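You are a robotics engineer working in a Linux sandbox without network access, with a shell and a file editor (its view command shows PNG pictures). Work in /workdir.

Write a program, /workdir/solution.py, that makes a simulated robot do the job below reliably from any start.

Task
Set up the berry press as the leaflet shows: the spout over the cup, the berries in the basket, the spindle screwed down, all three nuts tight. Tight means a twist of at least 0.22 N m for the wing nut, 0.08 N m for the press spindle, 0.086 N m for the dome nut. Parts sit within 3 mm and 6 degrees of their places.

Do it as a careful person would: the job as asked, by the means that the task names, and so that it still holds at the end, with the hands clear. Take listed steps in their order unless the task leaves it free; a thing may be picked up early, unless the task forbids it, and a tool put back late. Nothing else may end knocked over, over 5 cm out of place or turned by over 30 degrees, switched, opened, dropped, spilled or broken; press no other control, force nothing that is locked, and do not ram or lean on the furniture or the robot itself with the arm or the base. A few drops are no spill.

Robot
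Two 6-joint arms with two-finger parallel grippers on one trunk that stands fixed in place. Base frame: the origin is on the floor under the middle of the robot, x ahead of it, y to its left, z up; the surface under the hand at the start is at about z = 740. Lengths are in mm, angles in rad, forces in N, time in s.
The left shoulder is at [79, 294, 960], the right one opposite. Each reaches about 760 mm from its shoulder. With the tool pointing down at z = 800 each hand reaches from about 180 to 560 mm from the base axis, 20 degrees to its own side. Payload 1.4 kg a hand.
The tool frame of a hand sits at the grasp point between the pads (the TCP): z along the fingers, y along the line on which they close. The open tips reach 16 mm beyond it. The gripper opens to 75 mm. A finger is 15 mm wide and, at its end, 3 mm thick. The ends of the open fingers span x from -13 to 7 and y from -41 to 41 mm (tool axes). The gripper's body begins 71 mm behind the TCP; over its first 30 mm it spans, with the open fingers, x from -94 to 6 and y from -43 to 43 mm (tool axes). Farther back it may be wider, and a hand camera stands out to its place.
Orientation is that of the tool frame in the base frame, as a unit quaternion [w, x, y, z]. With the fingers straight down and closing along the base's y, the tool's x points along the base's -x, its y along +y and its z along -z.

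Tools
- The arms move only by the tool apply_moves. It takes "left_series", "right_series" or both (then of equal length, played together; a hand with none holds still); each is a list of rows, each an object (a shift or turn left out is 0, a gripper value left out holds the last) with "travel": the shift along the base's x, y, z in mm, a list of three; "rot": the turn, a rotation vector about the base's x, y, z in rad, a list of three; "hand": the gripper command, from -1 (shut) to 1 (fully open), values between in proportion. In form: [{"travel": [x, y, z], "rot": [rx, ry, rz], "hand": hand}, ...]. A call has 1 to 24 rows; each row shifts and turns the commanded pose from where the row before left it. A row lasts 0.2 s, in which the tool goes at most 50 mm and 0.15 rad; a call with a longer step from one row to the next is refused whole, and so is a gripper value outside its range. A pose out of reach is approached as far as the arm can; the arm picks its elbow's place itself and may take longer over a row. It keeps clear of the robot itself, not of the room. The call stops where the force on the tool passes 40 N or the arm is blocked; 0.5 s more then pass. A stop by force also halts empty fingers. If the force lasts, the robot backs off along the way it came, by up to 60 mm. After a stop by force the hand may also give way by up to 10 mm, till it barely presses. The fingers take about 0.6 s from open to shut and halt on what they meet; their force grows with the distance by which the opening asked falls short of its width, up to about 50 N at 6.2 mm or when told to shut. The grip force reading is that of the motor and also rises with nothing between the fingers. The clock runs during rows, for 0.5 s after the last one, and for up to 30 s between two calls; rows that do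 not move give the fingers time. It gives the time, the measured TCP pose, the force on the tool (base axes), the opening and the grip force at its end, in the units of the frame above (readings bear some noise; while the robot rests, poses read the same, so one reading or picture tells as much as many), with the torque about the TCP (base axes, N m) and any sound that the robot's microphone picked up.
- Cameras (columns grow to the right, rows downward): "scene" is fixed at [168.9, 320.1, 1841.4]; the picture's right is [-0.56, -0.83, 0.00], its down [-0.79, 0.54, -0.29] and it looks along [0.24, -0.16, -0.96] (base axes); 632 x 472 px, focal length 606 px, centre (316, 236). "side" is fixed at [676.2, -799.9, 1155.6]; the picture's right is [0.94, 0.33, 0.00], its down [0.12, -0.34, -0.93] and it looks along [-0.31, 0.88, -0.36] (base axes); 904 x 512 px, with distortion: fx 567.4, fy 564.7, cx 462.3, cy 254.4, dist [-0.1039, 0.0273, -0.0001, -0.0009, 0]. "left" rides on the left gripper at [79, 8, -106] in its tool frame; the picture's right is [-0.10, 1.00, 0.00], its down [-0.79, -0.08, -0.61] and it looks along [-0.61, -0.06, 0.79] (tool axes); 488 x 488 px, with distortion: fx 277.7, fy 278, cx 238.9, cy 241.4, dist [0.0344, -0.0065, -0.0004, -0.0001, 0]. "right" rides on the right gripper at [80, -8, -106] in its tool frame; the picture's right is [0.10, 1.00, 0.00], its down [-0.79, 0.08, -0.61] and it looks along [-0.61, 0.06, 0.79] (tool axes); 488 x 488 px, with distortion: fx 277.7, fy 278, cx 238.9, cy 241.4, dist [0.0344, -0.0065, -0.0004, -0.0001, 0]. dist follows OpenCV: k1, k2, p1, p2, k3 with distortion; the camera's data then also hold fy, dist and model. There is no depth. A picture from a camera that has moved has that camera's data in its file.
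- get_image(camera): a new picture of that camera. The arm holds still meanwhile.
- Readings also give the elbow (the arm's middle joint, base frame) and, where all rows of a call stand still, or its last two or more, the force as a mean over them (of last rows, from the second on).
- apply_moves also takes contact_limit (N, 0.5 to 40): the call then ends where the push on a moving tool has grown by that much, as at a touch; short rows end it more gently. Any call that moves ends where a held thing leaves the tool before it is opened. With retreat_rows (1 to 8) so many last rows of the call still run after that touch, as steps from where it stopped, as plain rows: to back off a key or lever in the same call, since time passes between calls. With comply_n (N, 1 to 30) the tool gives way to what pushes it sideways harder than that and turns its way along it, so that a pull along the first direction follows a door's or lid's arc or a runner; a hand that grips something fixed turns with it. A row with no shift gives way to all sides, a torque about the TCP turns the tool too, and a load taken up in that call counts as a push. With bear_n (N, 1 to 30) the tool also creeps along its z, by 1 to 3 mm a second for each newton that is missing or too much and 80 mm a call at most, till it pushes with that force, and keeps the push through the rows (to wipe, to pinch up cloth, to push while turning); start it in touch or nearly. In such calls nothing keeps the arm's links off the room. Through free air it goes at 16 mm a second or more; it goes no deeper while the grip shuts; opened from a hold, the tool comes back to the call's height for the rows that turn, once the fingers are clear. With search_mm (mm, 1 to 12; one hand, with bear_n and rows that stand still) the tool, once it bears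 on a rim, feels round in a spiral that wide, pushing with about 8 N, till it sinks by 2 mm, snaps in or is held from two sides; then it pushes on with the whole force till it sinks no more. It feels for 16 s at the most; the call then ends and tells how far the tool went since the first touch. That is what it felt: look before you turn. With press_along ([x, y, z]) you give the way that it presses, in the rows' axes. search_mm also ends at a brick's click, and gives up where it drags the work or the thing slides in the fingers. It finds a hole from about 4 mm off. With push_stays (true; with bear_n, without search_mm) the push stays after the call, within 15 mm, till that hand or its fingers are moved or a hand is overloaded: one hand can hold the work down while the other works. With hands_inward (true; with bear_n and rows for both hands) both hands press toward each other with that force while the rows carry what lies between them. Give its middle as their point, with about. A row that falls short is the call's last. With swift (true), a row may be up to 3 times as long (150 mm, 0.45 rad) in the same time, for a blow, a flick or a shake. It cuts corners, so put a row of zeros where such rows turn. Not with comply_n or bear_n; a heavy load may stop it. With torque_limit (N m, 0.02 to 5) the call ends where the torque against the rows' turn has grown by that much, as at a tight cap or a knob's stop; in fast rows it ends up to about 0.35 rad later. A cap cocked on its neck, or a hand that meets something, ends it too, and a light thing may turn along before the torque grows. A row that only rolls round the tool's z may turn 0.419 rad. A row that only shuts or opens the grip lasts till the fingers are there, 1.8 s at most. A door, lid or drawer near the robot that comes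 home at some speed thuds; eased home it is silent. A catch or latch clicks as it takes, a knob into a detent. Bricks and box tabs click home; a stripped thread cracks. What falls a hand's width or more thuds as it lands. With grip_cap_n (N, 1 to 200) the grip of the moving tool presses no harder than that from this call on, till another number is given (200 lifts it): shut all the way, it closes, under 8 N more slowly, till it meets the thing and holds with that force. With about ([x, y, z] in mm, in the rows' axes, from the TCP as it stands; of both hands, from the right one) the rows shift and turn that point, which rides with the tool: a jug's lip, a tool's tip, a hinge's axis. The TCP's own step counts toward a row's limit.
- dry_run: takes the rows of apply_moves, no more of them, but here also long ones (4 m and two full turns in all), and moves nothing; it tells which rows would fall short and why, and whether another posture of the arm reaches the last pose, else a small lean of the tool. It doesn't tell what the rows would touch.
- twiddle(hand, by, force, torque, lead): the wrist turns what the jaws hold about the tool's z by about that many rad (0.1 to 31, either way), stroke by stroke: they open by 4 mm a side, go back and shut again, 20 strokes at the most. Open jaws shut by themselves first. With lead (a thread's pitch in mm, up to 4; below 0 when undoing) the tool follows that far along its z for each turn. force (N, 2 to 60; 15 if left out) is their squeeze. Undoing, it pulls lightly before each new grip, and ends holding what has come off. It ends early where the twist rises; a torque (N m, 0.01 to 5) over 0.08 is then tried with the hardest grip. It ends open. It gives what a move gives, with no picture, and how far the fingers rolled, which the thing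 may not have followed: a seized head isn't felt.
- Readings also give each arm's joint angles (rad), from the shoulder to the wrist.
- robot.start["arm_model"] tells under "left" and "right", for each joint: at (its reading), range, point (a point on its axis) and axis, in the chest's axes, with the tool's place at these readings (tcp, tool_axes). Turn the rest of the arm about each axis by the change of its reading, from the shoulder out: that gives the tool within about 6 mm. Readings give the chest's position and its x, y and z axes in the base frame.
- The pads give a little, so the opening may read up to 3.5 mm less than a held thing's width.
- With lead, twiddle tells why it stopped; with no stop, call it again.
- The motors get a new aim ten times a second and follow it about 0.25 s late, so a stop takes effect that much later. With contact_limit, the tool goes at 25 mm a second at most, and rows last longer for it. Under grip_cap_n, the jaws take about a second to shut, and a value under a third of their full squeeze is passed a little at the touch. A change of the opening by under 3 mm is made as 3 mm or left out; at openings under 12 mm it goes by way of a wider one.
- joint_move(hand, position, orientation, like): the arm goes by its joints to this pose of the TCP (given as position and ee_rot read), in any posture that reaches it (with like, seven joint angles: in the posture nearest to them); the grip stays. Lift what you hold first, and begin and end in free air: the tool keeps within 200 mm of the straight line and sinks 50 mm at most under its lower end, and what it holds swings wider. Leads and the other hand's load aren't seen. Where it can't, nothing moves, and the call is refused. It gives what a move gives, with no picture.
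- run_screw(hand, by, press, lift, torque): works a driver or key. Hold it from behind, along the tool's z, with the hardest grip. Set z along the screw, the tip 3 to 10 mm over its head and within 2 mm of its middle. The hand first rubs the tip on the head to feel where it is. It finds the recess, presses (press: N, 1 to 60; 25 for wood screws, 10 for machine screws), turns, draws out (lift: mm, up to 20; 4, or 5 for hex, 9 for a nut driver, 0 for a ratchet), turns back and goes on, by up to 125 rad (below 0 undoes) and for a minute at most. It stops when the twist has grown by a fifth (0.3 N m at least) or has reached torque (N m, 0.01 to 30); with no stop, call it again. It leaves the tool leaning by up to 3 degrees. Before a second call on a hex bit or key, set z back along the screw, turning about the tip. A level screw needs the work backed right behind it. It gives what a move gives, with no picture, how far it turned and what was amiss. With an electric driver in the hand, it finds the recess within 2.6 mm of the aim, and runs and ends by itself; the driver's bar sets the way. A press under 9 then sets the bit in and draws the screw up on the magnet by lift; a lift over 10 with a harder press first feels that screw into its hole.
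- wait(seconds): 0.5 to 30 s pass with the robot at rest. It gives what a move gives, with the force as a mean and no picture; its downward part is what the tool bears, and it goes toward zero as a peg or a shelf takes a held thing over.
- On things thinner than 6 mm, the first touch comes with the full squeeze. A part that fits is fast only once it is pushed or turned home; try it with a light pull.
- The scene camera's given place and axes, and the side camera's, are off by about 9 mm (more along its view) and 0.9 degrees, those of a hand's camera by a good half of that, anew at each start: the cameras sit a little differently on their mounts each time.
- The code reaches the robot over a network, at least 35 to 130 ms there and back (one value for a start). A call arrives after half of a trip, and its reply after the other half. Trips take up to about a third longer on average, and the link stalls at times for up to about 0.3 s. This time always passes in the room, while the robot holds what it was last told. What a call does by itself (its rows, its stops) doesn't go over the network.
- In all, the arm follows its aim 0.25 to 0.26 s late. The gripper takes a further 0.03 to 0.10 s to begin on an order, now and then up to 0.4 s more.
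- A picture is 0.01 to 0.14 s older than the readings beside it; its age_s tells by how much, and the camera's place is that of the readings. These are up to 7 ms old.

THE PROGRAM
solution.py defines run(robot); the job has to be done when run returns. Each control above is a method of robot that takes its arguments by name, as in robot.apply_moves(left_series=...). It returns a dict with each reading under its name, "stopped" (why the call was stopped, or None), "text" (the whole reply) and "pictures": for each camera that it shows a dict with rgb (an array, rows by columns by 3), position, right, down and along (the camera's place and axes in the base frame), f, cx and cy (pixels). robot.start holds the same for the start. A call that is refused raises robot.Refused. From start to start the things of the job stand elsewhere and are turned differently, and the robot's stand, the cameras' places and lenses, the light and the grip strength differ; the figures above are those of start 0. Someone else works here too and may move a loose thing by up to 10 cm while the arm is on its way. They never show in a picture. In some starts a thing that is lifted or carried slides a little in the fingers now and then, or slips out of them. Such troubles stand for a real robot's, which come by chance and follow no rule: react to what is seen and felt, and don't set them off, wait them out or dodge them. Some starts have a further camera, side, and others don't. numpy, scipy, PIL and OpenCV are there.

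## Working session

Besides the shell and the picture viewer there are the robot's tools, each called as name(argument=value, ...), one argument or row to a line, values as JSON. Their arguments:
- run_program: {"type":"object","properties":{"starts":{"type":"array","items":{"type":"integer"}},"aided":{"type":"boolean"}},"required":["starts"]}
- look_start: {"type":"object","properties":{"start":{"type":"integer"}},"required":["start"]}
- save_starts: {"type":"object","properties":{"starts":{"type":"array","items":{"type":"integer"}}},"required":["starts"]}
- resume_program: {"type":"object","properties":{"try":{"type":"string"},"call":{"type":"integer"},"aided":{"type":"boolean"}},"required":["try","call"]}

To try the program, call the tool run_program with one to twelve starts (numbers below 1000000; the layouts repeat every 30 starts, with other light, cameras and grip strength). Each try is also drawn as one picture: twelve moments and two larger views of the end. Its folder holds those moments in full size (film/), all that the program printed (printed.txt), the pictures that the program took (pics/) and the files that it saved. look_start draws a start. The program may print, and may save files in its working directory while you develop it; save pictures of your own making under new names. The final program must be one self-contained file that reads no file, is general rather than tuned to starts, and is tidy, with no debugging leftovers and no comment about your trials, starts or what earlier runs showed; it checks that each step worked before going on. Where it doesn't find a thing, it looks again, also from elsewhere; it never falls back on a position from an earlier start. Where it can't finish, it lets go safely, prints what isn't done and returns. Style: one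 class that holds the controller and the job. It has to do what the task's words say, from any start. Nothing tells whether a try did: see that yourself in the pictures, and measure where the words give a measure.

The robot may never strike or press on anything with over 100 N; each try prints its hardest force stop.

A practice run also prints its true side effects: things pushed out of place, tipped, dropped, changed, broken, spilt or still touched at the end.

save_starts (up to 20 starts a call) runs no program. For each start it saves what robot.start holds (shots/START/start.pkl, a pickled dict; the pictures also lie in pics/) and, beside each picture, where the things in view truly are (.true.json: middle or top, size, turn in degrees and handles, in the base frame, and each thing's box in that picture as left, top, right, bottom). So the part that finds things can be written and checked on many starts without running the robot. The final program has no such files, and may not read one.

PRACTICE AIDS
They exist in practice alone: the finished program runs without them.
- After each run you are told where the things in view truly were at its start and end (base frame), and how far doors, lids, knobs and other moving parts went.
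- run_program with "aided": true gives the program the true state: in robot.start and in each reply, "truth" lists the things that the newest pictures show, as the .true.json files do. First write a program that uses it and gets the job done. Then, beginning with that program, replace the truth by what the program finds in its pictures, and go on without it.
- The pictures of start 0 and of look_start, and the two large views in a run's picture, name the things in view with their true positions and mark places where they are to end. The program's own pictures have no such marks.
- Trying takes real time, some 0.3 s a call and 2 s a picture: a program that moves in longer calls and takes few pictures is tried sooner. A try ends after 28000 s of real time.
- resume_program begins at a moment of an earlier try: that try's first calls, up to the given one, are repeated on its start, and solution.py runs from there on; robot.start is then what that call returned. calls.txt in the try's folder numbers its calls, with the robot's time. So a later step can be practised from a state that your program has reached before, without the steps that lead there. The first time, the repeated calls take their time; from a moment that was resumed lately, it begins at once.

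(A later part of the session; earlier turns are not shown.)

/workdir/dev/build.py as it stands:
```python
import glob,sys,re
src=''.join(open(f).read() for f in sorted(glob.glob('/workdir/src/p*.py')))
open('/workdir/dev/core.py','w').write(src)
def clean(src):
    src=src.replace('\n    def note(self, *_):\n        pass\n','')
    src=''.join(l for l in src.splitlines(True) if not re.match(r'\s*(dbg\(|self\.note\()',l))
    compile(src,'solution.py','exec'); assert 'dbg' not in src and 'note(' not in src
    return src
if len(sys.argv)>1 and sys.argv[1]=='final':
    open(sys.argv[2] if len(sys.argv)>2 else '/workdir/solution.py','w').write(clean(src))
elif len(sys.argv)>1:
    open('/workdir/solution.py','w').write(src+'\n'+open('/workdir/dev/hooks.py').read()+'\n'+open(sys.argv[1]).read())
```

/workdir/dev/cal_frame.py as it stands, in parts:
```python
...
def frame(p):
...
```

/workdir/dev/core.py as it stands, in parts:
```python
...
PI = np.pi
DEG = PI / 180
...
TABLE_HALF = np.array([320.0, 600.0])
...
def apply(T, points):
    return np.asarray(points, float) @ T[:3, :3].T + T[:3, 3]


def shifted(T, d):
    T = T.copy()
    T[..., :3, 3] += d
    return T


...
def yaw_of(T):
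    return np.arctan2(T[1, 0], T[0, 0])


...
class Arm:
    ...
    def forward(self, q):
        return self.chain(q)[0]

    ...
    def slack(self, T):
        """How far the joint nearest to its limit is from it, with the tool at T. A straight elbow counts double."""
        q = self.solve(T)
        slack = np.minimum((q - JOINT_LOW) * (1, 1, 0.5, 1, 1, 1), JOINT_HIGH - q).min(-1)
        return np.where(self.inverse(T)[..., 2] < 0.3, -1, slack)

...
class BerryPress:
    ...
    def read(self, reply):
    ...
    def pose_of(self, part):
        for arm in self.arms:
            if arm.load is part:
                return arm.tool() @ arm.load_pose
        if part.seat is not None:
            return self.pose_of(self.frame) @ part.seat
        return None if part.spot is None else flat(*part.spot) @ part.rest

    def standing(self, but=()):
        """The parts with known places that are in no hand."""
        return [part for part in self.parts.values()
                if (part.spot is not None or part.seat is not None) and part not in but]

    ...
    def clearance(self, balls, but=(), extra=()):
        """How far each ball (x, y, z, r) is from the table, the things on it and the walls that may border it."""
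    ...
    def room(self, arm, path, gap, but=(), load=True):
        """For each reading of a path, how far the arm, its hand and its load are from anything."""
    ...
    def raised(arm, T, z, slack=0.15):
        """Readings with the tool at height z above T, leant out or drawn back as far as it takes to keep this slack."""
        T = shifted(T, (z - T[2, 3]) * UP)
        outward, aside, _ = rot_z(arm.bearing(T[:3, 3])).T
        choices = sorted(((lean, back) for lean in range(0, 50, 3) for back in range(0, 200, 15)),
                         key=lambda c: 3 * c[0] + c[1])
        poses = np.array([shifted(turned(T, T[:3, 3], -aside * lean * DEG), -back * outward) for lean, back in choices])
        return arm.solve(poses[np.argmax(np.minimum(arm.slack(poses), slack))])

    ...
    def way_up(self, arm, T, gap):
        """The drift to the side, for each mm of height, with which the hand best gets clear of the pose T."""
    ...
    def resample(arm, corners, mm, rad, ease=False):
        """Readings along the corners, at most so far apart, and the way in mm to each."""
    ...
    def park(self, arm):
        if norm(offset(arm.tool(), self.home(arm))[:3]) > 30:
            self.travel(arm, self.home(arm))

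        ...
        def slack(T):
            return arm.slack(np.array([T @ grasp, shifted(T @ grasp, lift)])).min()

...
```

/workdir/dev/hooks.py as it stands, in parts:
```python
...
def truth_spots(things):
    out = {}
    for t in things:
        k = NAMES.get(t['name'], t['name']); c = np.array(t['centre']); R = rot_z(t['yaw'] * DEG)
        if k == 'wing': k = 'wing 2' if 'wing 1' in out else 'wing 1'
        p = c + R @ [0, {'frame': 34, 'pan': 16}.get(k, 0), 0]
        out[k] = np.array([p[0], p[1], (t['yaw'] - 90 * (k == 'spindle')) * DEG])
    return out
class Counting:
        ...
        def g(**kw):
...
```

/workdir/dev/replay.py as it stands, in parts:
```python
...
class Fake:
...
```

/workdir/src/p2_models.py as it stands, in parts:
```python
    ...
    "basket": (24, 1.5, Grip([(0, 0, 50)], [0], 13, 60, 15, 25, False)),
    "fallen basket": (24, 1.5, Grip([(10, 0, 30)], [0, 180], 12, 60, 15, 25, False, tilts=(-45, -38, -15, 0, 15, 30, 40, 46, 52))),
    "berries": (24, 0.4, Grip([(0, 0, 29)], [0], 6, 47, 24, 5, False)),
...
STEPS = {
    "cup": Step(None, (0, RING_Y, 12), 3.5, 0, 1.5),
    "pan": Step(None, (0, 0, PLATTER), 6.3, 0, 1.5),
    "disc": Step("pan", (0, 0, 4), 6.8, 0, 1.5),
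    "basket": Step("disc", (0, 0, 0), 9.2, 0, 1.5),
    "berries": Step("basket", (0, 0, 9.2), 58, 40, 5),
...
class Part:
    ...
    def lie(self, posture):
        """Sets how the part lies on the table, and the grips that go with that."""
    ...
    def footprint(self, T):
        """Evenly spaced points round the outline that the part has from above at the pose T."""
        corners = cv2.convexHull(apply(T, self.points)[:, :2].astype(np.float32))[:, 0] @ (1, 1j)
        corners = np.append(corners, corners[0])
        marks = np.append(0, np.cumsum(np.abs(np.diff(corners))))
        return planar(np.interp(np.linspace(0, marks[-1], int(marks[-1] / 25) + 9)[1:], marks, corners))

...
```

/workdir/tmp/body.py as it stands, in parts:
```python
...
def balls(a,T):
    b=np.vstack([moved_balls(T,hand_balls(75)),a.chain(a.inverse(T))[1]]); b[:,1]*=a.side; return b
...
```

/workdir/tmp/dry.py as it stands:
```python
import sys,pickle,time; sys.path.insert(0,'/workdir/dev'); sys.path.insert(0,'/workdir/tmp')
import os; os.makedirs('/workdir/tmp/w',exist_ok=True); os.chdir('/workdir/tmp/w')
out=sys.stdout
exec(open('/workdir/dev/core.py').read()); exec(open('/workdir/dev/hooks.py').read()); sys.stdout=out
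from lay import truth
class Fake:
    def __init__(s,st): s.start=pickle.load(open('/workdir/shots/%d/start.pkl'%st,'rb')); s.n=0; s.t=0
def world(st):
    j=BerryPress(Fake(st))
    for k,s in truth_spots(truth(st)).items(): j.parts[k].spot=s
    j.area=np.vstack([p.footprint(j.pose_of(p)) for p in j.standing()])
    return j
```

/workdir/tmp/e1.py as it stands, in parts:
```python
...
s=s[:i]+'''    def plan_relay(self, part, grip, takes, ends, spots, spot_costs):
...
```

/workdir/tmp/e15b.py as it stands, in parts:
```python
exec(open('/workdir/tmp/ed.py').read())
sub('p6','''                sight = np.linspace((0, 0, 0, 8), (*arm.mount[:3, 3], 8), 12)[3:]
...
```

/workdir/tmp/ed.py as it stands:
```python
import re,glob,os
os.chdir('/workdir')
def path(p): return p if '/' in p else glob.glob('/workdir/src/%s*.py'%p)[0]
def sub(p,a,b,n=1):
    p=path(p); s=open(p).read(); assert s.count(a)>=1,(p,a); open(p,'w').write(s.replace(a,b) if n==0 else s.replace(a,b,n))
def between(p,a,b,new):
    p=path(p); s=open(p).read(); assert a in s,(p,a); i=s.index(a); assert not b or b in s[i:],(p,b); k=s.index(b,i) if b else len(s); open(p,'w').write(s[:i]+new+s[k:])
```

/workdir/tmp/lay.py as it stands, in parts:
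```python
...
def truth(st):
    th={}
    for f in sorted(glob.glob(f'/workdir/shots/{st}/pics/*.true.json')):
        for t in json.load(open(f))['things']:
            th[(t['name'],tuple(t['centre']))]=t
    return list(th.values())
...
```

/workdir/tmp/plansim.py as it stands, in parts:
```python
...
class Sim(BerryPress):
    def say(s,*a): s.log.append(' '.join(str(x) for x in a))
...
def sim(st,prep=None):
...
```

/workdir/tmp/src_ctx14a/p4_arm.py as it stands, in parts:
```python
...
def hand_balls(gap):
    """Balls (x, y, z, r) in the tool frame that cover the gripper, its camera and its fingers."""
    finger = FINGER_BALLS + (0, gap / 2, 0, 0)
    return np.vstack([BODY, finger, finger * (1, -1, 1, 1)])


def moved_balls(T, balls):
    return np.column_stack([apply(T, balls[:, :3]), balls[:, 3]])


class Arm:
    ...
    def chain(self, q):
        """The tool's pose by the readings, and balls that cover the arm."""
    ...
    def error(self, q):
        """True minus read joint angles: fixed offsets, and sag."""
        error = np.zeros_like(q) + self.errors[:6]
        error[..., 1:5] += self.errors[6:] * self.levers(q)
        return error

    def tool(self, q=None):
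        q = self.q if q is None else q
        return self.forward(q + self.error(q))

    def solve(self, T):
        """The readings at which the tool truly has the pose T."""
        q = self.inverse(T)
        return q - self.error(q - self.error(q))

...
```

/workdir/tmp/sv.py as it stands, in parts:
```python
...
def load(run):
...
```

```bash
cd /workdir && while pgrep -f plansim.py >/dev/null; do sleep 5; done; cat tmp/ps_a.txt tmp/ps_b.txt
```

```text
0 21s cup:l-0 @-0 pan:l-0 @-0 disc:l15 @15 basket:l15 @15 berries:l15 @15 plate:l15 @15 PULL140 yoke:r15 > yoke:l15 @15 wing 1:l15 @15 Sl220 wing 2:r48 @48 Sl210 spindle:r15 > spindle:r-25 @57 Sl220 handle:l15 @15 dome:r52 @52 Sl210
1 24s cup:l15 @15 pan:l-0 @-0 disc:l15 @15 basket:l15 @15 berries:l15 @15 plate:l15 @15 PULL120 PULL40 yoke:l35 @35 wing 1:l57L > wing 1:l15 @15 Sl220 wing 2:l15 @15 Sl220 spindle:l42 > spindle:l-36 @46 Sl220 handle:l25 @25 dome:l48 @48 Sl220
2 21s cup:r-12 (tight -1) @-12 pan:l15 @15 disc:l42 @42 basket:l15 @15 berries:l15 @15 plate:r25 @25 yoke:r35 @35 wing 1:l15 @15 Sl230 wing 2:r35 @35 Sl210 spindle:r0 > spindle:r-25 @57 Sl210 handle:r35 @35 dome:l25 @25 Sl230
3 23s cup:l15 @15 pan:l15 @15 disc:l15 @15 basket:l15 @15 berries:l15 @15 plate:r15 @15 PULL40 yoke:r25 @25 wing 1:r25 @25 Sl220 wing 2:l35 @35 Sl230 spindle:r48L > spindle:r-25 @57 Sl220 handle:l42 @42 dome:r25 @25 Sl210
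4 25s cup:l15 @15 pan:l35 @35 disc:l25 @25 basket:l25 @25 berries:l25 @25 plate:l25 @25 PULL140 PULL140 yoke:r48L > yoke:l15 @15 wing 1:l15 @15 Sl220 wing 2:l15 @15 Sl230 spindle:l52 @-30 Sl220 handle:r15 > handle:l15 @15 dome:l25 @25 Sl210
5 20s cup:l-0 @-0 pan:l15 @15 PULL80 disc:l-12 (tight 1) @-12 basket:l15 @15 berries:l15 @15 TROUBLE plate no clear way for the left arm
6 25s cup:l48 @48 pan:l25 @25 disc:l35 @35 basket:l25 @25 berries:l25 @25 plate:l25 @25 PULL140 PULL100 yoke:r25L > yoke:l15 @15 wing 1:r42 @42 Sl220 wing 2:l35 @35 Sl220 spindle:l15 > spindle:r-25 @57 Sl220 handle:r52 @52 dome:l15 @15 Sl220
7 30s cup:l15 @15 pan:l15 @15 disc:l15 @15 basket:l15 @15 berries:l15 @15 plate:l15 @15 PULL120 yoke:r42 @42 wing 1:r15L > wing 1:l15 @15 Sl230 wing 2:l52 @52 Sl230 spindle:r59L > spindle:r-25 @57 Sl200 handle:r48 @48 dome:l52 @52 Sl200
8 22s cup:l25 @25 pan:l15 @15 disc:l15 @15 basket:l35 @35 berries:l15 @15 plate:r25 @25 PULL140 yoke:r52 @52 wing 1:r25 @25 Sl220 wing 2:r52 @52 Sl220 spindle:l53L > spindle:l-36 @46 Sl230 handle:r42 @42 dome:l42 @42 Sl170
9 27s cup:l15 @15 pan:l-0 @-0 disc:l15 @15 basket:l15 @15 berries:l15 @15 plate:r57L > plate:l15 @15 PULL140 PULL40 yoke:r25 > yoke:l15 @15 wing 1:l15 @15 Sl220 wing 2:r35 @35 Sl220 spindle:l48 (tight 10) @-34 Sl220 handle:r42 @42 dome:l25 @25 Sl220
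10 50s yoke:r15 > handle:r25 > PULL140 PULL140 cup:l-0 > cup:r15 @15 pan:l15 > pan:r25 @25 disc:r25 @25 basket:l15 > basket:r15 @15 berries:l-0 > berries:r15 @15 plate:r15 @15 yoke:r15 @15 wing 1:r15 @15 Sr220 wing 2:r15 @15 Sr230 spindle:l15 > spindle:r-36 @46 Sr210 handle:r25 @25 dome:r15 @15 Sr220
11 27s cup:l15 @15 pan:l-25 @-25 disc:r25 @25 basket:l35 @35 berries:l42 @42 plate:r35 @35 PULL140 PULL140 PULL40 yoke:r48L > yoke:l25 @25 wing 1:l15 @15 Sl220 wing 2:r42 @42 Sl220 spindle:l-36 @46 Sl220 handle:l48 @48 dome:r48 @48 Sl220
12 25s cup:l15 @15 pan:l35 @35 disc:l35 @35 basket:l35 @35 berries:l35 @35 plate:r48 @48 PULL140 PULL140 PULL140 yoke:r52 > yoke:l15 @15 wing 1:l15 @15 Sl220 wing 2:r15 > wing 2:l15 @15 Sl230 spindle:l15 > spindle:l-36 @46 Sl220 handle:l35 @35 dome:r15 > dome:l15 @15 Sl220
13 42s pan:l15 > basket:l15 > PULL140 PULL80 cup:l15 @15 pan:l-0 @-0 disc:l15 @15 basket:l15 @15 berries:l15 @15 plate:r52 @52 yoke:r35 > yoke:l15 @15 wing 1:r48 @48 Sl220 wing 2:l15 @15 Sl220 spindle:l52 @-30 Sl200 handle:r52 > handle:l15 @15 dome:l25 @25 Sl210
14 23s cup:l15 @15 pan:l35 @35 disc:l25 @25 basket:l42 @42 berries:l25 @25 plate:l25 @25 PULL140 PULL120 yoke:r52 > yoke:l15 @15 wing 1:l52 @52 Sl220 wing 2:l25 @25 Sl220 spindle:r15 > spindle:l-36 @46 Sl220 handle:r42 > handle:l15 @15 dome:l35 @35 Sl220
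15 20s cup:l15 @15 pan:l15 @15 disc:l25 @25 basket:l15 @15 berries:l25 @25 plate:r15 @15 PULL100 yoke:r59L > yoke:l15 @15 wing 1:l42 @42 Sl220 wing 2:l15 @15 Sl220 spindle:r-25 @57 Sl220 handle:r35 @35 dome:r35 @35 Sl220
16 21s cup:l15 @15 pan:l15 @15 disc:l15 @15 basket:l25 @25 berries:l25 @25 plate:r25 @25 PULL140 PULL60 yoke:r35 > yoke:l15 @15 wing 1:r35 @35 Sl230 wing 2:l15 @15 Sl220 spindle:r-36 @46 Sl220 handle:r35 @35 dome:r35 @35 Sl220
17 22s cup:l35 @35 pan:r25 @25 disc:l15 @15 basket:l25 @25 berries:l25 @25 plate:r25 @25 PULL140 PULL80 yoke:r52 > yoke:l15 @15 wing 1:r48 @48 Sl220 wing 2:l52 @52 Sl220 spindle:r-36 @46 Sl220 handle:r35 @35 dome:r35 @35 Sl220
18 27s cup:l15 @15 pan:l15 @15 disc:l15 @15 basket:l25 @25 berries:l15 @15 plate:l15 @15 PULL140 PULL60 PULL120 yoke:r25 > yoke:l15 @15 wing 1:l25 @25 Sl220 wing 2:r15 > wing 2:l15 @15 Sl230 spindle:l40L > spindle:l-36 @46 Sl220 handle:r15 > handle:l15 @15 dome:l52 @52 Sl220
19 15s cup:l25 @25 pan:l-0 @-0 disc:l15 @15 basket:l15 @15 berries:l15 @15 plate:l25 @25 yoke:r48 @48 wing 1:r25 @25 Sl220 wing 2:l15 @15 Sl230 spindle:r-36 @46 Sl220 handle:r35 @35 dome:r35 @35 Sl210
20 26s cup:l15 @15 pan:l25 @25 disc:l15 @15 basket:l15 @15 berries:l25 @25 plate:r25 @25 PULL140 PULL80 yoke:r48L > yoke:l15 @15 wing 1:l-12 @-12 Sl220 wing 2:l15 @15 Sl220 spindle:l48 > spindle:r-25 @57 Sl220 handle:r52 @52 dome:r52 @52 Sl210
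21 28s cup:l15 @15 pan:l35 @35 disc:l15 @15 basket:l15 @15 berries:l25 @25 plate:l35 @35 PULL140 yoke:l15 @15 wing 1:r48L > wing 1:l15 @15 Sl220 wing 2:r15 > wing 2:l15 @15 Sl220 spindle:l40L > spindle:l-36 @46 Sl220 handle:r25 > handle:l15 @15 dome:l52 @52 Sl220
22 28s cup:r25 @25 pan:r42 @42 dome:r15 > PULL140 PULL140 PULL80 disc:r35 @35 basket:l42 @42 berries:l48 @48 plate:r15 @15 yoke:r52 @52 wing 1:r15 @15 Sr210 wing 2:r-0 @-0 Sr220 spindle:r-25 @57 Sr220 handle:r15 @15 dome:r15 @15 Sr210
23 25s cup:l15 @15 pan:l25 @25 disc:l15 @15 basket:l15 @15 berries:l15 @15 plate:l15 @15 PULL140 PULL60 yoke:r25 > yoke:l15 @15 wing 1:r42 @42 Sl230 wing 2:r52 @52 Sl220 spindle:r48L > spindle:r-25 @57 Sl220 handle:r52 @52 dome:l15 @15 Sl220
24 27s cup:l15 @15 pan:l25 @25 disc:l25 @25 basket:l42 @42 berries:l35 @35 plate:l25 @25 PULL100 PULL140 PULL60 yoke:r40L > yoke:l15 @15 wing 1:l15 @15 Sl230 wing 2:r15 > wing 2:l15 @15 Sl220 spindle:r15 > spindle:l-25 @57 Sl210 handle:l35 @35 dome:r15 > dome:l15 @15 Sl230
25 27s cup:l35 @35 pan:l15 @15 disc:l25 @25 basket:l25 @25 berries:l35 @35 plate:l35 @35 PULL140 PULL140 yoke:l52 @52 wing 1:l15 @15 Sl210 wing 2:l-12 @-12 Sl230 (tight -2) spindle:r53L > spindle:l-25 @57 Sl220 handle:l15 @15 dome:l15 @15 Sl230
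26 24s cup:l25 @25 pan:l25 @25 disc:l15 @15 basket:l15 @15 berries:l15 @15 plate:l15 @15 PULL140 yoke:l15 @15 wing 1:l15 @15 Sl210 wing 2:r15 > wing 2:l15 @15 Sl230 spindle:r42 > spindle:l-25 @57 Sl210 handle:r25 > handle:l15 @15 dome:l15 @15 Sl230
27 33s cup:l15 @15 pan:l-0 @-0 disc:l15 @15 basket:l15 @15 berries:l15 @15 plate:r25 @25 PULL60 yoke:r42 @42 wing 1:r48L > wing 1:l15 @15 Sl220 wing 2:l-25 @-25 Sl230 spindle:r0 > spindle:r-36 @46 Sl220 handle:l25 @25 dome:r35 @35 Sl210
28 18s cup:l-12 @-12 pan:l15 @15 disc:l15 @15 basket:l15 @15 berries:l15 @15 plate:r25 @25 PULL80 yoke:r25 @25 wing 1:r42 @42 Sl230 wing 2:r15 @15 Sr230 spindle:r15 > spindle:r-36 @46 Sl150 handle:r25 @25 dome:r25 @25 Sl150
29 31s cup:l25 @25 pan:l15 > pan:l42 @42 disc:l42 @42 basket:l42 @42 berries:l48 @48 plate:r42 @42 PULL140 PULL140 PULL120 yoke:r40L > yoke:l25 @25 wing 1:l15 @15 Sl220 wing 2:r35 @35 Sl220 spindle:l57L > spindle:l-25 @57 Sl230 handle:r48 @48 dome:r48 @48 Sl190
```

```bash
cd /workdir && cat > tmp/t100.py <<'EOF'
__name__='x'
exec(open('/workdir/tmp/plansim.py').read())
_route=Sim.route
def route(s,arm,goal,gap):
    try: return _route(s,arm,goal,gap)
    except Trouble:
        print('start',arm.tool()[:3,3],arm.q,'goal',goal[:3,3],arm.solve(goal),'load',arm.load and arm.load.name, 'frame',s.frame.spot, 'table', s.table[:3,3], yaw_of(s.table))
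        print('room ends',s.room(arm,[arm.q,arm.solve(goal)],gap))
        for q in (arm.q,arm.solve(goal)):
            T,links=arm.chain(q+arm.error(q)); balls=np.vstack([moved_balls(T,hand_balls(gap)),links]); g=s.clearance(balls); i=g.argmin(); print(' worst',balls[i],g[i],i,len(balls))
        start=arm.tool()
        ends=[(T,s.way_up(arm,T,gap)) for T in (start,goal)]; print([e[1] for e in ends])
        top=max(start[2,3],goal[2,3])
        for z in np.arange(top,1050,30):
            up, down = ([s.raised(arm, shifted(T, min(h - T[2, 3], 140) * drift), h) for h in np.arange(z, T[2, 3] + 8, -30)] for T, drift in ends)
            corners = np.array([arm.q, *up[::-1], *down, arm.solve(goal)])
            path, way = s.resample(arm, corners, 10, 0.1); room = s.room(arm, path, gap); k=room.argmin()
            T,links=arm.chain(path[k]); balls=np.vstack([moved_balls(T,hand_balls(gap)),links]); g=s.clearance(balls); i=g.argmin()
            print(z,room.min(),k,len(path),T[:3,3],balls[i],i,len(balls))
        raise
Sim.route=route
sim(5)
EOF
python3 tmp/t100.py; cat src/p4_arm.py
```

```text
start [438.25 157.3  925.12] [0.36 0.44 1.48 0.95 1.59 0.06] goal [ 217.51 -265.55  810.03] [1.12 1.26 0.64 1.06 1.17 2.  ] load None frame [440.16 156.71   0.48] table [478.  92. 740.] 0.0
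room ends [44.11  5.27]
 worst [468.13 182.26 948.38   5.  ] 44.11394733752695 37 104
 worst [ 188.67 -252.59  800.19    2.4 ] 5.271224968795826 20 104
[0, array([0.45, 0.  , 0.  ])]
925.1161932876654 -25.748221320374476 68 92 [ 186.99 -123.73  839.07] [ 158.2  -110.85  829.      2.4 ] 20 104
955.1161932876654 -25.281250548955704 75 99 [ 187.45 -124.57  839.59] [ 158.66 -111.7   829.5     2.4 ] 20 104
985.1161932876654 -25.278568786579363 81 105 [ 187.45 -124.57  839.59] [ 158.66 -111.7   829.5     2.4 ] 20 104
1015.1161932876654 -25.075722874585715 87 111 [ 187.65 -124.93  839.82] [ 158.87 -112.07  829.72    2.4 ] 20 104
1045.1161932876653 -24.880045353182787 92 116 [ 187.85 -125.28  840.04] [ 159.06 -112.42  829.93    2.4 ] 20 104
5 19s cup:l-0 @-0 pan:l15 @15 PULL80 disc:l-12 (tight 1) @-12 basket:l15 @15 berries:l15 @15 TROUBLE plate no clear way for the left arm


# ---------------------------------------------------------------- an arm

JOINT_LOW = np.array([-2.58, -1.53, 0.38, -1.535, 0.4, -2.059])
JOINT_HIGH = np.array([3.01, 2.05, 2.9, 1.535, 2.74, 2.059])
WRIST_TO_TCP = np.array([-44.0, 0.0, -166.3])
UPPER_ARM, FOREARM = 264.0, np.array([245.0, 0.0, 60.0])
STIFFNESS = np.array([80.0, 80.0, 80.0, 10.0, 10.0, 10.0]) * 1000
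FRICTION = np.array([4.2, 6.5, 7.5, 6.8, 7, 6.2]) / 1000
PLAY = np.array([0.1, 0.1, 0.15, 0.2, 0.2, 0.2]) * DEG
ERROR_MEAN = np.array([0, 0, 0, 0, 0, 0, 0.6, 0, 0, 0]) * DEG
ERROR_SPREAD = np.array([1.5, 1.0, 1.0, 1.8, 2.5, 3.0, 0.4, 0.4, 0.4, 0.3]) * DEG
BODY = np.array([(-44, 0, -125, 37), (-44, 0, -166, 38), (50, 0, -118, 10), (20, 0, -122, 10),
                 *[(x, y, z, 10) for x, z in ((87, -114), (72, -119)) for y in (-12, 12)],
                 *[(x, y, -86, 15) for x in (-80, -56, -32, -8) for y in (-29, 0, 29)]], float)
FINGER_BALLS = np.array([(x, r - 0.3, z, r)
                         for z, r in ((13, 2.4), (7, 2.7), (0, 3.2), (-8, 4), (-17, 5), (-28, 7.5), (-42, 10.5), (-60, 13))
                         for x in np.linspace(7 - r, 1.4 * r - 3.5 - 0.95 * (14.5 - z), 2 if z > 10 else 4)]
                        + [(-52, 9, -47, 9), *[(x, y, z, 8) for x, z in ((-1, -61), (-72, -58), (-87, -61)) for y in (8, 22)]])


def straightness(q):
    """How far the elbow is into the last of its range, where the arm is hard to control and its readings stray."""
    return np.maximum(0.8 - q[..., 2], 0)


def hand_balls(gap):
    """Balls (x, y, z, r) in the tool frame that cover the gripper, its camera and its fingers."""
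    finger = FINGER_BALLS + (0, gap / 2, 0, 0)
    return np.vstack([BODY, finger, finger * (1, -1, 1, 1)])


def moved_balls(T, balls):
    return np.column_stack([apply(T, balls[:, :3]), balls[:, 3]])


class Arm:
    """What is known of one arm: its kinematics, the errors of its readings, its camera and its load.

    A "reading" is a set of joint angles as the motors count them; a pose is where the tool truly is.
    """

    def __init__(self, name, slot):
        self.name, self.slot = name, slot
        s = self.side = 1 if name == "left" else -1
        self.base = np.array([60.0, 300.0 * s, 960.0])
        axes = [(-0.0975 * s, 0.9952, 0), (-0.7869, -0.0771 * s, -0.6123), (-0.6094, -0.0597 * s, 0.7906)]
        self.mount = pose(rot_nearest(np.transpose(axes)), (79.6, 7.9 * s, -106.5))
        self.errors = ERROR_MEAN.copy()
        self.views = self.lookouts()
        self.q = self.command = self.picture = None
        self.bias = pose()
        self.gap, self.calls, self.tried = 75.0, 0, []
        self.load = self.load_pose = self.load_guess = self.grip = None

    def chain(self, q):
        """The tool's pose by the readings, and balls that cover the arm."""
        R = rot_z(-self.side * q[0])
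        shoulder = self.base + 20 * R[:, 0]
        elbow = shoulder + R @ rot_y(q[1])[:, 2] * UPPER_ARM
        wrist = elbow + R @ rot_y(q[1] + q[2] - PI / 2) @ FOREARM
        R = R @ rot_y(q[1] + q[2] + q[3] - PI)
        knuckle = wrist - 74 * R[:, 2]
        centres = [*np.linspace(shoulder, elbow, 6)[2:], *np.linspace(elbow, wrist, 6)[1:], knuckle + 45 * R[:, 0]]
        R = R @ rot_x(self.side * (q[4] - PI / 2)) @ rot_z(self.side * q[5])
        return pose(R @ DOWN, knuckle + R @ WRIST_TO_TCP), np.column_stack([centres, np.full(10, 42.0)])

    def forward(self, q):
        return self.chain(q)[0]

    def inverse(self, T):
        """The readings for one or many tool poses. Out of reach, the elbow's lies beyond its limit."""
        R = T[..., :3, :3] * (-1, 1, -1)
        x, y, z = np.moveaxis(T[..., :3, 3] - R @ WRIST_TO_TCP - self.base, -1, 0)
        heading = np.arctan2(y, x)
        c, s = np.cos(heading)[..., None], np.sin(heading)[..., None]
        ahead, aside = c * R[..., 0, :] + s * R[..., 1, :], c * R[..., 1, :] - s * R[..., 0, :]
        pitch = np.arctan2(ahead[..., 2], R[..., 2, 2])
        swing, roll = np.arcsin(np.clip(-aside[..., 2], -1, 1)), np.arctan2(aside[..., 0], aside[..., 1])
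        r, z, length = np.hypot(x, y) - 20 + 74 * np.sin(pitch), z + 74 * np.cos(pitch), norm(FOREARM)
        bend = np.arccos(np.clip((r * r + z * z - UPPER_ARM ** 2 - length ** 2) / (2 * UPPER_ARM * length), -1, 1))
        q2 = np.arctan2(r, z) - np.arctan2(length * np.sin(bend), UPPER_ARM + length * np.cos(bend))
        q3 = bend + np.arctan2(FOREARM[2], FOREARM[0])
        side = self.side
        return np.stack([-side * heading, q2, q3, pitch - q2 - q3 + PI, PI / 2 + side * swing, side * roll], -1)

    @staticmethod
    def levers(q):
        """How much gravity bends each of the four middle joints."""
        elbow, hand = np.sin(q[..., 1] + q[..., 2] - 0.24), np.sin(q[..., 1] + q[..., 2] + q[..., 3])
        return np.stack([0.65 * np.sin(q[..., 1]) + 0.45 * elbow + 0.15 * hand, elbow + 0.35 * hand, hand,
                         np.cos(q[..., 4])], -1)

    def friction(self, q):
        """How far each moving joint trails its command."""
        return FRICTION + (0, 0.008 * abs(self.levers(q)[0]), 0, 0, 0, 0)

    def error(self, q):
        """True minus read joint angles: fixed offsets, and sag."""
        error = np.zeros_like(q) + self.errors[:6]
        error[..., 1:5] += self.errors[6:] * self.levers(q)
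        return error

    def tool(self, q=None):
        q = self.q if q is None else q
        return self.forward(q + self.error(q))

    def solve(self, T):
        """The readings at which the tool truly has the pose T."""
        q = self.inverse(T)
        return q - self.error(q - self.error(q))

    def slack(self, T):
        """How far the joint nearest to its limit is from it, with the tool at T. A straight elbow counts double."""
        q = self.solve(T)
        slack = np.minimum((q - JOINT_LOW) * (1, 1, 0.5, 1, 1, 1), JOINT_HIGH - q).min(-1)
        return np.where(self.inverse(T)[..., 2] < 0.3, -1, slack)

    def wariness(self, tools):
        """A cost for each of the tool's poses that grows with its likeness to holds that came to nothing."""
        cost = 0
        for T in self.tried:
            cost += 3 * np.exp(-(((tools - T)[..., :3, :] / (0.5, 0.5, 0.5, 50)) ** 2).sum((-1, -2)))
        return cost

    def lookouts(self):
        """A coarse grid of the tool's poses from which its camera may look at the table."""
        poses = np.array([pose(aim((bearing + turn) * DEG, lean * DEG), self.base + rot_z(bearing * DEG) @ (reach, 0, z))
                          for bearing in np.arange(-60, 91, 15) * self.side for reach in range(190, 560, 60) for z in (-120, -50, 25, 90)
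                          for lean in (-25, -10, 5, 20, 35) for turn in (-40, 0, 40)])
        return poses[(self.slack(poses) > 0.15) & (self.solve(poses)[:, 1] > -0.6)]

    def view(self, tool):
        """The camera's newest picture, as if taken with the tool at this pose."""
        view = View(self.picture, tool @ self.mount)
        view.blockers.append((finger_solids(self.gap, 1.2) + [RAIL], tool))
        return view

    def bearing(self, p):
        return np.arctan2(p[1] - self.base[1], p[0] - self.base[0])

    def distance(self, p):
        return np.hypot(p[0] - self.base[0], p[1] - self.base[1])

    def jacobian(self, q, point=None):
        """Shift and turn, for each joint, of the tool or of a point that rides with it."""
        T = self.forward(q)
        J = np.stack([offset(self.forward(q + 1e-5 * e), T) * 1e5 for e in np.eye(6)], 1)
        if point is not None:
            J[:3] += np.cross(J[3:].T, point - T[:3, 3]).T
        return J

    def push(self, q, force):
        """How far the commands have to lead the joints for the tool to push with this force and bear its load."""
        torques = self.jacobian(q)[:3].T @ force if np.any(force) else 0
        if self.load:
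            torques += self.jacobian(q, apply(self.forward(q) @ self.load_pose, self.load.centre))[2] * self.load.weight
        return torques / STIFFNESS
```

```bash
cd /workdir && python3 - <<'EOF'
exec(open('/workdir/tmp/ed.py').read())
sub('p6','''        choices = sorted(((lean, back) for lean in range(0, 50, 3) for back in range(0, 200, 15)),
                         key=lambda c: 3 * c[0] + c[1])
''','''        choices = np.array(list(product(range(0, 50, 3), range(0, 200, 15))))
''')
sub('p6','''poses[np.argmax(np.minimum(arm.slack(poses), slack))])''','''poses[np.argmax(np.minimum(arm.slack(poses), slack) - choices @ (3, 1) / 2500)])''')
EOF
python3 dev/build.py && cat >> tmp/plansim.py <<'EOF'
EOF
cat > tmp/t101.py <<'EOF'
__name__='x'
exec(open('/workdir/tmp/plansim.py').read())
rng=np.random.default_rng(int(sys.argv[1]))
for st in eval(sys.argv[2]):
    def prep(j):
        b=j.parts['basket']; b.lie('fallen basket'); b.spot=b.spot+(0,0,0); b.spot[2]=rng.uniform(0,PI); j.say('yaw%.0f'%(b.spot[2]/DEG), b.spot[:2].round())
    class S2(Sim):
        def mount(s,part):
            if ORDER.index(part.name)<=3: Sim.mount(s,part)
    ORDER=list(STEPS); keep=Sim
    j=S2(Fake(st)); j.log=[]
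    for k,s in truth_spots(truth(st)).items(): j.parts[k].spot=s; j.parts[k].trust=9
    corners=apply(j.table,[(*c,0) for c in (TABLE_HALF-35)*list(product((-1,1),repeat=2))])
    j.area=np.vstack([corners[:,:2],*[p.footprint(j.pose_of(p)) for p in j.standing()]])
    prep(j); t=time.time()
    try:
        for a in j.arms: j.park(a)
        for n in STEPS:
            for a in j.arms: a.tried=[]
            j.mount(j.parts[n])
    except Trouble as e: j.say('TROUBLE',n,e)
    print(st,'%.0fs'%(time.time()-t),' '.join(j.log),flush=True)
EOF
(python3 tmp/plansim.py "[5,25,28,2,9]" > tmp/ps_a.txt 2>&1 &); python3 tmp/t101.py 0 "range(0,12)"; cat tmp/ps_a.txt
```

```text
0 8s yaw115 [539. 494.] cup:l-0 @-0 pan:l-0 @-0 disc:l15 @15 basket:l-0 > basket:l-45 (tight 10) @45
1 8s yaw49 [193. 705.] cup:l15 @15 pan:l-0 @-0 disc:l15 @15 basket:l15 > basket:l-38 @52
2 12s yaw7 [435. 497.] cup:r-12 (tight -1) @-12 pan:l15 @15 disc:l42 @42 basket:l15 > basket:l-38 @52
3 6s yaw3 [282. 436.] cup:l15 @15 pan:l15 @15 disc:l15 @15 basket:l-38 @52
4 7s yaw146 [376. 268.] cup:l15 @15 pan:l35 @35 disc:l25 @25 basket:l-0 > basket:l-38 @52
5 14s yaw164 [449. 420.] cup:l-0 @-0 pan:l15 @15 PULL80 disc:l-12 (tight 1) @-12 basket:l46 @-44
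6 5s yaw109 [368. 237.] cup:l48 @48 pan:l25 @25 disc:l35 @35 basket:l-38 @52
7 9s yaw131 [507. 547.] cup:l15 @15 pan:l15 @15 disc:l15 @15 basket:l15 > basket:l-38 @52
8 6s yaw98 [664. 281.] cup:l25 @25 pan:l15 @15 disc:l15 @15 TROUBLE basket no hand can carry the basket
9 6s yaw168 [347. 484.] cup:l15 @15 pan:l-0 @-0 disc:l15 @15 basket:l52 @-38
10 39s yaw147 [477. 416.] yoke:r15 > handle:r25 > PULL140 PULL140 cup:l-0 > cup:r15 @15 pan:l15 > pan:r25 @25 disc:r25 @25 basket:l40 > basket:r52 @-38
11 9s yaw0 [560. 380.] cup:l15 @15 pan:l-25 @-25 disc:r25 @25 basket:l15 > basket:l-38 (tight 10) @52
5 19s cup:l-0 @-0 pan:l15 @15 PULL80 disc:l-12 (tight 1) @-12 basket:l15 @15 berries:l15 @15 TROUBLE plate no clear way for the left arm
25 25s cup:l35 @35 pan:l15 @15 disc:l25 @25 basket:l25 @25 berries:l35 @35 plate:l35 @35 PULL140 PULL140 yoke:l52 @52 wing 1:l15 @15 Sl210 wing 2:l-12 @-12 Sl230 (tight -2) spindle:r53L > spindle:l-25 @57 Sl220 handle:l15 @15 dome:l15 @15 Sl230
28 19s cup:l-12 @-12 pan:l15 @15 disc:l15 @15 basket:l15 @15 berries:l15 @15 plate:r25 @25 PULL80 yoke:r25 @25 wing 1:r42 @42 Sl230 wing 2:r15 @15 Sr230 spindle:r15 > spindle:r-36 @46 Sl150 handle:r25 @25 dome:r25 @25 Sl150
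2 20s cup:r-12 (tight -1) @-12 pan:l15 @15 disc:l42 @42 basket:l15 @15 berries:l15 @15 plate:r25 @25 yoke:r35 @35 wing 1:l15 @15 Sl230 wing 2:r35 @35 Sl210 spindle:r0 > spindle:r-25 @57 Sl210 handle:r35 @35 dome:l25 @25 Sl230
9 27s cup:l15 @15 pan:l-0 @-0 disc:l15 @15 basket:l15 @15 berries:l15 @15 plate:r57L > plate:l15 @15 PULL140 PULL40 yoke:r25 > yoke:l15 @15 wing 1:l15 @15 Sl220 wing 2:r35 @35 Sl220 spindle:l48 (tight 10) @-34 Sl220 handle:r42 @42 dome:l25 @25 Sl220
```

```bash
cd /workdir && python3 tmp/t100.py && cat > tmp/t102.py <<'EOF'
__name__='x'
exec(open('/workdir/tmp/plansim.py').read())
j=Sim(Fake(5)); a=j.left
T=a.forward(np.array([1.12,1.26,0.64,1.06,1.17,2.0]))
print(T[:3,3],a.slack(T))
for h in (0,10,30,60,120):
    for d in (0,.45):
        q=j.raised(a,shifted(T,(h*d,0,0)),T[2,3]+h); print(h,d,q,a.tool(q)[:3,3],a.slack(a.tool(q)))
EOF
python3 tmp/t102.py
```

```text
start [438.25 157.3  925.12] [0.36 0.44 1.48 0.95 1.59 0.06] goal [ 217.51 -265.55  810.03] [1.12 1.26 0.64 1.06 1.17 2.  ] load None frame [440.16 156.71   0.48] table [478.  92. 740.] 0.0
room ends [44.11  5.27]
 worst [468.13 182.26 948.38   5.  ] 44.11394733752695 37 104
 worst [ 188.67 -252.59  800.19    2.4 ] 5.271224968795826 20 104
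[0, array([0.45, 0.  , 0.  ])]
925.1161932876654 -25.535381135090255 72 96 [ 187.2  -124.11  839.28] [ 158.41 -111.22  829.23    2.4 ] 20 104
955.1161932876654 -25.71300533369628 78 102 [ 187.02 -123.79  839.08] [ 158.23 -110.9   829.04    2.4 ] 20 104
985.1161932876654 -25.693078470102414 84 108 [ 187.04 -123.83  839.11] [ 158.25 -110.94  829.06    2.4 ] 20 104
1015.1161932876654 -25.501700255837953 90 114 [ 187.24 -124.17  839.31] [ 158.44 -111.28  829.26    2.4 ] 20 104
1045.1161932876653 -25.49808109594573 96 120 [ 187.24 -124.17  839.32] [ 158.45 -111.28  829.27    2.4 ] 20 104
5 20s cup:l-0 @-0 pan:l15 @15 PULL80 disc:l-12 (tight 1) @-12 basket:l15 @15 berries:l15 @15 TROUBLE plate no clear way for the left arm
[ 220.61 -265.3   813.58] 0.05900000000000016
0 0 [1.03 0.55 1.97 0.47 1.16 1.91] [171.42 -92.15 813.58] 0.1521415676831328
0 0.45 [1.03 0.55 1.97 0.47 1.16 1.91] [171.42 -92.15 813.58] 0.1521415676831328
10 0 [1.03 0.52 1.96 0.5  1.16 1.91] [171.42 -92.15 823.58] 0.1521415676831328
10 0.45 [1.04 0.57 1.88 0.54 1.16 1.91] [ 178.85 -106.91  823.58] 0.14877493696385669
30 0 [1.03 0.48 1.94 0.57 1.16 1.91] [171.42 -92.15 843.58] 0.1521415676831328
30 0.45 [1.04 0.63 1.68 0.68 1.16 1.91] [ 194.38 -136.28  843.58] 0.14456823615195202
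60 0 [1.03 0.42 1.89 0.68 1.16 1.91] [171.42 -92.15 873.58] 0.15214156768313258
60 0.45 [1.03 0.72 1.4  0.87 1.16 1.91] [ 214.54 -165.64  873.58] 0.15072874741665254
120 0 [1.03 0.33 1.76 0.9  1.16 1.91] [171.42 -92.15 933.58] 0.15214156768313258
120 0.45 [1.02 1.01 0.71 1.07 1.12 1.9 ] [ 269.29 -251.27  933.58] 0.15663889790966445
```

```bash
cd /workdir && sed -i 's|choices @ (3, 1) / 2500|choices @ (3, 1) / 1000|' src/p6_plan.py && python3 dev/build.py && (python3 tmp/plansim.py "[25,28,2,9]" > tmp/ps_a.txt 2>&1 &) ; cd /workdir; python3 tmp/t102.py; python3 tmp/plansim.py "[5,10,22]"; cat tmp/ps_a.txt; cat dev/replay.py; ls runs | tail -13; grep -n "" runs/052_start155/out.txt | sed -n '/disc_done/,+30p'
```

```text
[ 220.61 -265.3   813.58] 0.05900000000000016
0 0 [1.12 1.25 0.64 1.06 1.17 2.  ] [ 220.61 -265.3   813.58] 0.05900000000000016
0 0.45 [1.12 1.25 0.64 1.06 1.17 2.  ] [ 220.61 -265.3   813.58] 0.05900000000000016
10 0 [1.12 1.24 0.61 1.09 1.17 2.  ] [ 220.61 -265.3   823.58] 0.05900000000000016
10 0.45 [1.11 1.27 0.57 1.12 1.17 1.99] [ 225.11 -265.3   823.58] 0.06704797225499082
30 0 [1.12 1.24 0.54 1.17 1.17 2.  ] [ 220.61 -265.3   843.58] 0.05900000000000016
30 0.45 [1.1  1.2  0.64 1.07 1.16 1.98] [ 234.11 -265.3   843.58] 0.0833978897804275
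60 0 [1.12 1.13 0.65 1.11 1.16 2.  ] [ 220.61 -265.3   873.58] 0.059333105456393476
60 0.45 [1.07 1.16 0.6  1.1  1.14 1.95] [ 247.61 -265.3   873.58] 0.10691431576780808
120 0 [1.12 1.08 0.53 1.24 1.15 2.  ] [ 220.61 -265.3   933.58] 0.05910195830983289
120 0.45 [1.02 1.01 0.71 1.07 1.12 1.9 ] [ 269.29 -251.27  933.58] 0.15663889790966445
5 31s cup:l-0 @-0 pan:l15 @15 PULL80 disc:l-12 (tight 1) @-12 basket:l15 @15 berries:l15 @15 plate:l-25 @-25 PULL60 yoke:r42 @42 wing 1:r48 @48 Sl220 wing 2:r15 > wing 2:l15 @15 Sl230 (tight 4) spindle:l-25 (tight -3) @57 Sl210 handle:l15 @15 dome:r42 @42 Sl200
10 51s yoke:r15 > handle:r25 > PULL140 PULL140 cup:l-0 > cup:r15 @15 pan:l15 > pan:r25 @25 disc:r25 @25 basket:l15 > basket:r15 @15 berries:l-0 > berries:r15 @15 plate:r15 @15 yoke:r15 @15 wing 1:r15 @15 Sr220 wing 2:r15 @15 Sr230 spindle:l15 > spindle:r-36 @46 Sr210 handle:r25 @25 dome:r15 @15 Sr220
22 28s cup:r25 @25 pan:r42 @42 dome:r15 > PULL140 PULL140 PULL80 disc:r35 @35 basket:l42 @42 berries:l48 @48 plate:r15 @15 yoke:r52 @52 wing 1:r15 @15 Sr210 wing 2:r-0 @-0 Sr220 spindle:r-25 @57 Sr220 handle:r15 @15 dome:r15 @15 Sr210
25 27s cup:l35 @35 pan:l15 @15 disc:l25 @25 basket:l25 @25 berries:l35 @35 plate:l35 @35 PULL140 PULL140 yoke:l52 @52 wing 1:l15 @15 Sl210 wing 2:l-12 @-12 Sl230 (tight -2) spindle:r53L > spindle:l-25 @57 Sl220 handle:l15 @15 dome:l15 @15 Sl230
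28 19s cup:l-12 @-12 pan:l15 @15 disc:l15 @15 basket:l15 @15 berries:l15 @15 plate:r25 @25 PULL80 yoke:r25 @25 wing 1:r42 @42 Sl230 wing 2:r15 @15 Sr230 spindle:r15 > spindle:r-36 @46 Sl150 handle:r25 @25 dome:r25 @25 Sl150
2 21s cup:r-12 (tight -1) @-12 pan:l15 @15 disc:l42 @42 basket:l15 @15 berries:l15 @15 plate:r25 @25 yoke:r35 @35 wing 1:l15 @15 Sl230 wing 2:r35 @35 Sl210 spindle:r0 > spindle:r-25 @57 Sl210 handle:r35 @35 dome:l25 @25 Sl230
9 27s cup:l15 @15 pan:l-0 @-0 disc:l15 @15 basket:l15 @15 berries:l15 @15 plate:r57L > plate:l15 @15 PULL140 PULL40 yoke:r25 > yoke:l15 @15 wing 1:l15 @15 Sl220 wing 2:r35 @35 Sl220 spindle:l48 (tight 10) @-34 Sl220 handle:r42 @42 dome:l25 @25 Sl220
# exec this. replay(run, ck, until) -> j in the state just after call `until` (old=True: the run's own code, then state moved into the current code)
import sys,os,json,glob,pickle,io,contextlib,numpy as np,cv2
exec(open('/workdir/tmp/cl.py').read())
class Stop(BaseException): pass
class Refused(Exception): pass
def loadpic(f):
    d=json.load(open(f[:-4]+'.json')); d['rgb']=cv2.imread(f)[:,:,::-1].copy(); return d
class Fake:
    Refused=Refused
    def __init__(s,run):
        s.d=glob.glob('/workdir/runs/%s*'%run)[0]; s.C={c[0]:c for c in calls(s.d.split('/')[-1])}; s.n=0; s.until=1e9; s.t=0; s.truth=None
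        st=int(s.d.split('start')[-1]); s.start=pickle.load(open('/workdir/shots/%d/start.pkl'%(st%30),'rb'))
        g=[n for n,c in s.C.items() if c[1]=='get_image']
        p=sorted([x for x in glob.glob(s.d+'/pics/*.png') if not os.path.basename(x).startswith('000')],key=lambda x:int(os.path.basename(x).split('_')[0]))
        s.pics=dict(zip(g[::-1],p[::-1]))
    def reply(s,n):
        _,k,kw,r=s.C[n]; r=dict(r)
        if k=='get_image': r['pictures']={kw['camera']:loadpic(s.pics[n])}
        if r.get('truth'): s.truth=r['truth']
        s.t=r.get('time_s',s.t); return r
    def __getattr__(s,k):
        def g(**kw):
            if s.n>=s.until: raise Stop()
            if s.C[s.n+1][1]!=k:
                if k=='joint_move': raise Refused()
                raise RuntimeError('diverged at %d: %s vs %s'%(s.n+1,k,s.C[s.n+1][1]))
            s.n+=1; return s.reply(s.n)
        return g
def module(src):
    src=src.replace("sys.stdout = open('out.txt', 'w', buffering=1)","").replace("BerryPress.note = _note","")
    M={'__name__':'m'}; exec(compile(src,'m','exec'),M); M['dbg']=lambda *a: print(*a) if a[0]!='DONE' else None; return M
def current():
    return module(''.join(open(f).read() for f in sorted(glob.glob('/workdir/src/p*.py')))+open('/workdir/dev/hooks.py').read())
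def state(M,run,ck,fake=None):
    r=fake or Fake(run); ft=M['find_table']; M['find_table']=lambda v:(0,0,0); j=M['BerryPress'](r); M['find_table']=ft
    M['load_state'](j,run,ck); n=r.n
    while r.C[n][1]=='get_image': n-=1
    j.reply=r.reply(n); return j
def replay(run,ck,until,name=None,quiet=True):
    """stops when the code asks for call until+1; saves checkpoint `name` (default c<until>)"""
    r=Fake(run); M=module(open(r.d+'/solution.py').read()); j=state(M,run,ck,r); r.until=until
    todo=list(M['STEPS']); todo=todo[todo.index(ck[:-5])+1:] if ck!='survey' else todo
    with contextlib.redirect_stdout(io.StringIO() if quiet else sys.stdout):
        try:
            for p in todo: j.persist(j.mount,j.parts[p])
        except Stop: pass
        here=os.getcwd(); os.chdir(r.d); M['save_state'](j,name or 'c%d'%until); os.chdir(here)
def at(M,run,call):
    """current code, in the state just after `call` of the run"""
    d=glob.glob('/workdir/runs/%s*'%run)[0]
    if not os.path.exists(d+'/ck/c%d.pkl'%call):
        cks=[(int(l.split(' call ')[1].split()[0]),l[11:].split(' call')[0]) for l in open(d+'/out.txt') if l.startswith('CHECKPOINT')]
        replay(run,max(c for c in cks if c[0]<=call)[1],call)
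    return state(M,run,'c%d'%call)
def draw(view,items,f='/workdir/tmp/a.jpg',sc=2):
    im=cv2.resize(view.rgb[:,:,::-1],None,fx=sc,fy=sc,interpolation=cv2.INTER_CUBIC)
    for px,col in zip(items,[(0,255,0),(255,255,0),(255,0,255),(0,255,255)]*5):
        for u,v in px: cv2.circle(im,(int(((u+.5)*sc-.5)*16),int(((v+.5)*sc-.5)*16)),10,col,-1,cv2.LINE_AA,4)
    if f: cv2.imwrite(f,im,[1,88])
    return im
051_start115
052_start126
052_start127
052_start128
052_start129
052_start130
052_start131
052_start132
052_start133
052_start134
052_start144
052_start145
052_start155
241:CHECKPOINT disc_done call 138 t 304.2
242:cpu 105
243:PLAN basket left last lean 15 15 [0.43 0.59 1.56 0.8  1.73 0.68] 304.2
244:   pinpoint [(5.8, array([-1.84,  0.87,  0.  ])), (3.8, array([-1.87,  0.71,  0.  ]))]
245:   see 0140 basket share 0.64 chi 1.1 [-0.23 -0.51 -0.47  0.22  0.15 -0.39] 
246:   land [0.42 0.68 0.84]
247:   at grasp [-0.42 -0.68 -0.84 -0.21  0.31 -0.12]
248:   gap 59.2 [-0.52 -0.28 -0.74 -0.32  0.3  -0.13] [-0.1 -0.7  0.3]
249:   vantage 243 243 [0. 0. 0.]
250:   !! call 144 apply_moves stopped: stopped in row 5 (left hand): the held thing left the tool; the commanded pose is now the measured one
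251:Trouble: the left arm was stopped: stopped in row 5 (left hand): the held thing left the tool; the commanded pose is now the measured one
252:LOST basket [453.61 420.18 809.  ]
253:   find frame 4.2 frame same [443.21 123.51]
254:   find leaflet 4.4 leaflet same [679.02 333.9 ]
255:   find yoke 3.8 yoke same [ 647.33 -205.88]
256:   find berries 1.5 berries same [402.49 509.73]
257:   find handle 1.5 handle same [ 287.17 -161.41]
258:   find holder 1.5 holder same [ 398.95 -113.04]
259:   find wing 1.3 wing 1 same [621.54 -70.95]
260:   find dome 1.3 dome same [ 385.57 -280.89]
261:   find plate 1.4 plate same [ 221.14 -267.88]
262:   find wing 1.2 wing 2 same [ 304.54 -403.99]
263:   find spindle 1.1 spindle same [223.79  14.47]
264:LOOK left [ 328.16  380.66 1082.59] 340.2 {'basket': 0}
265:   find leaflet 0.6 leaflet same [677.88 330.14]
266:   find berries 4.8 berries same [402.33 511.06]
267:   see 0158 berries share 0.72 chi 0.9 [-2.89 -0.74 -0.63 -0.05  0.19 -0.07] 
268:LOOK left [205.05 485.4  949.46] 345.5 {'basket': 0}
269:   find leaflet 0.7 leaflet same [680.81 332.04]
270:   find berries 5.1 berries same [404.29 511.12]
271:   see 0161 berries share 0.69 chi 0.1 [ 0.63  0.13  0.39  0.04 -0.07 -0.  ] 
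```

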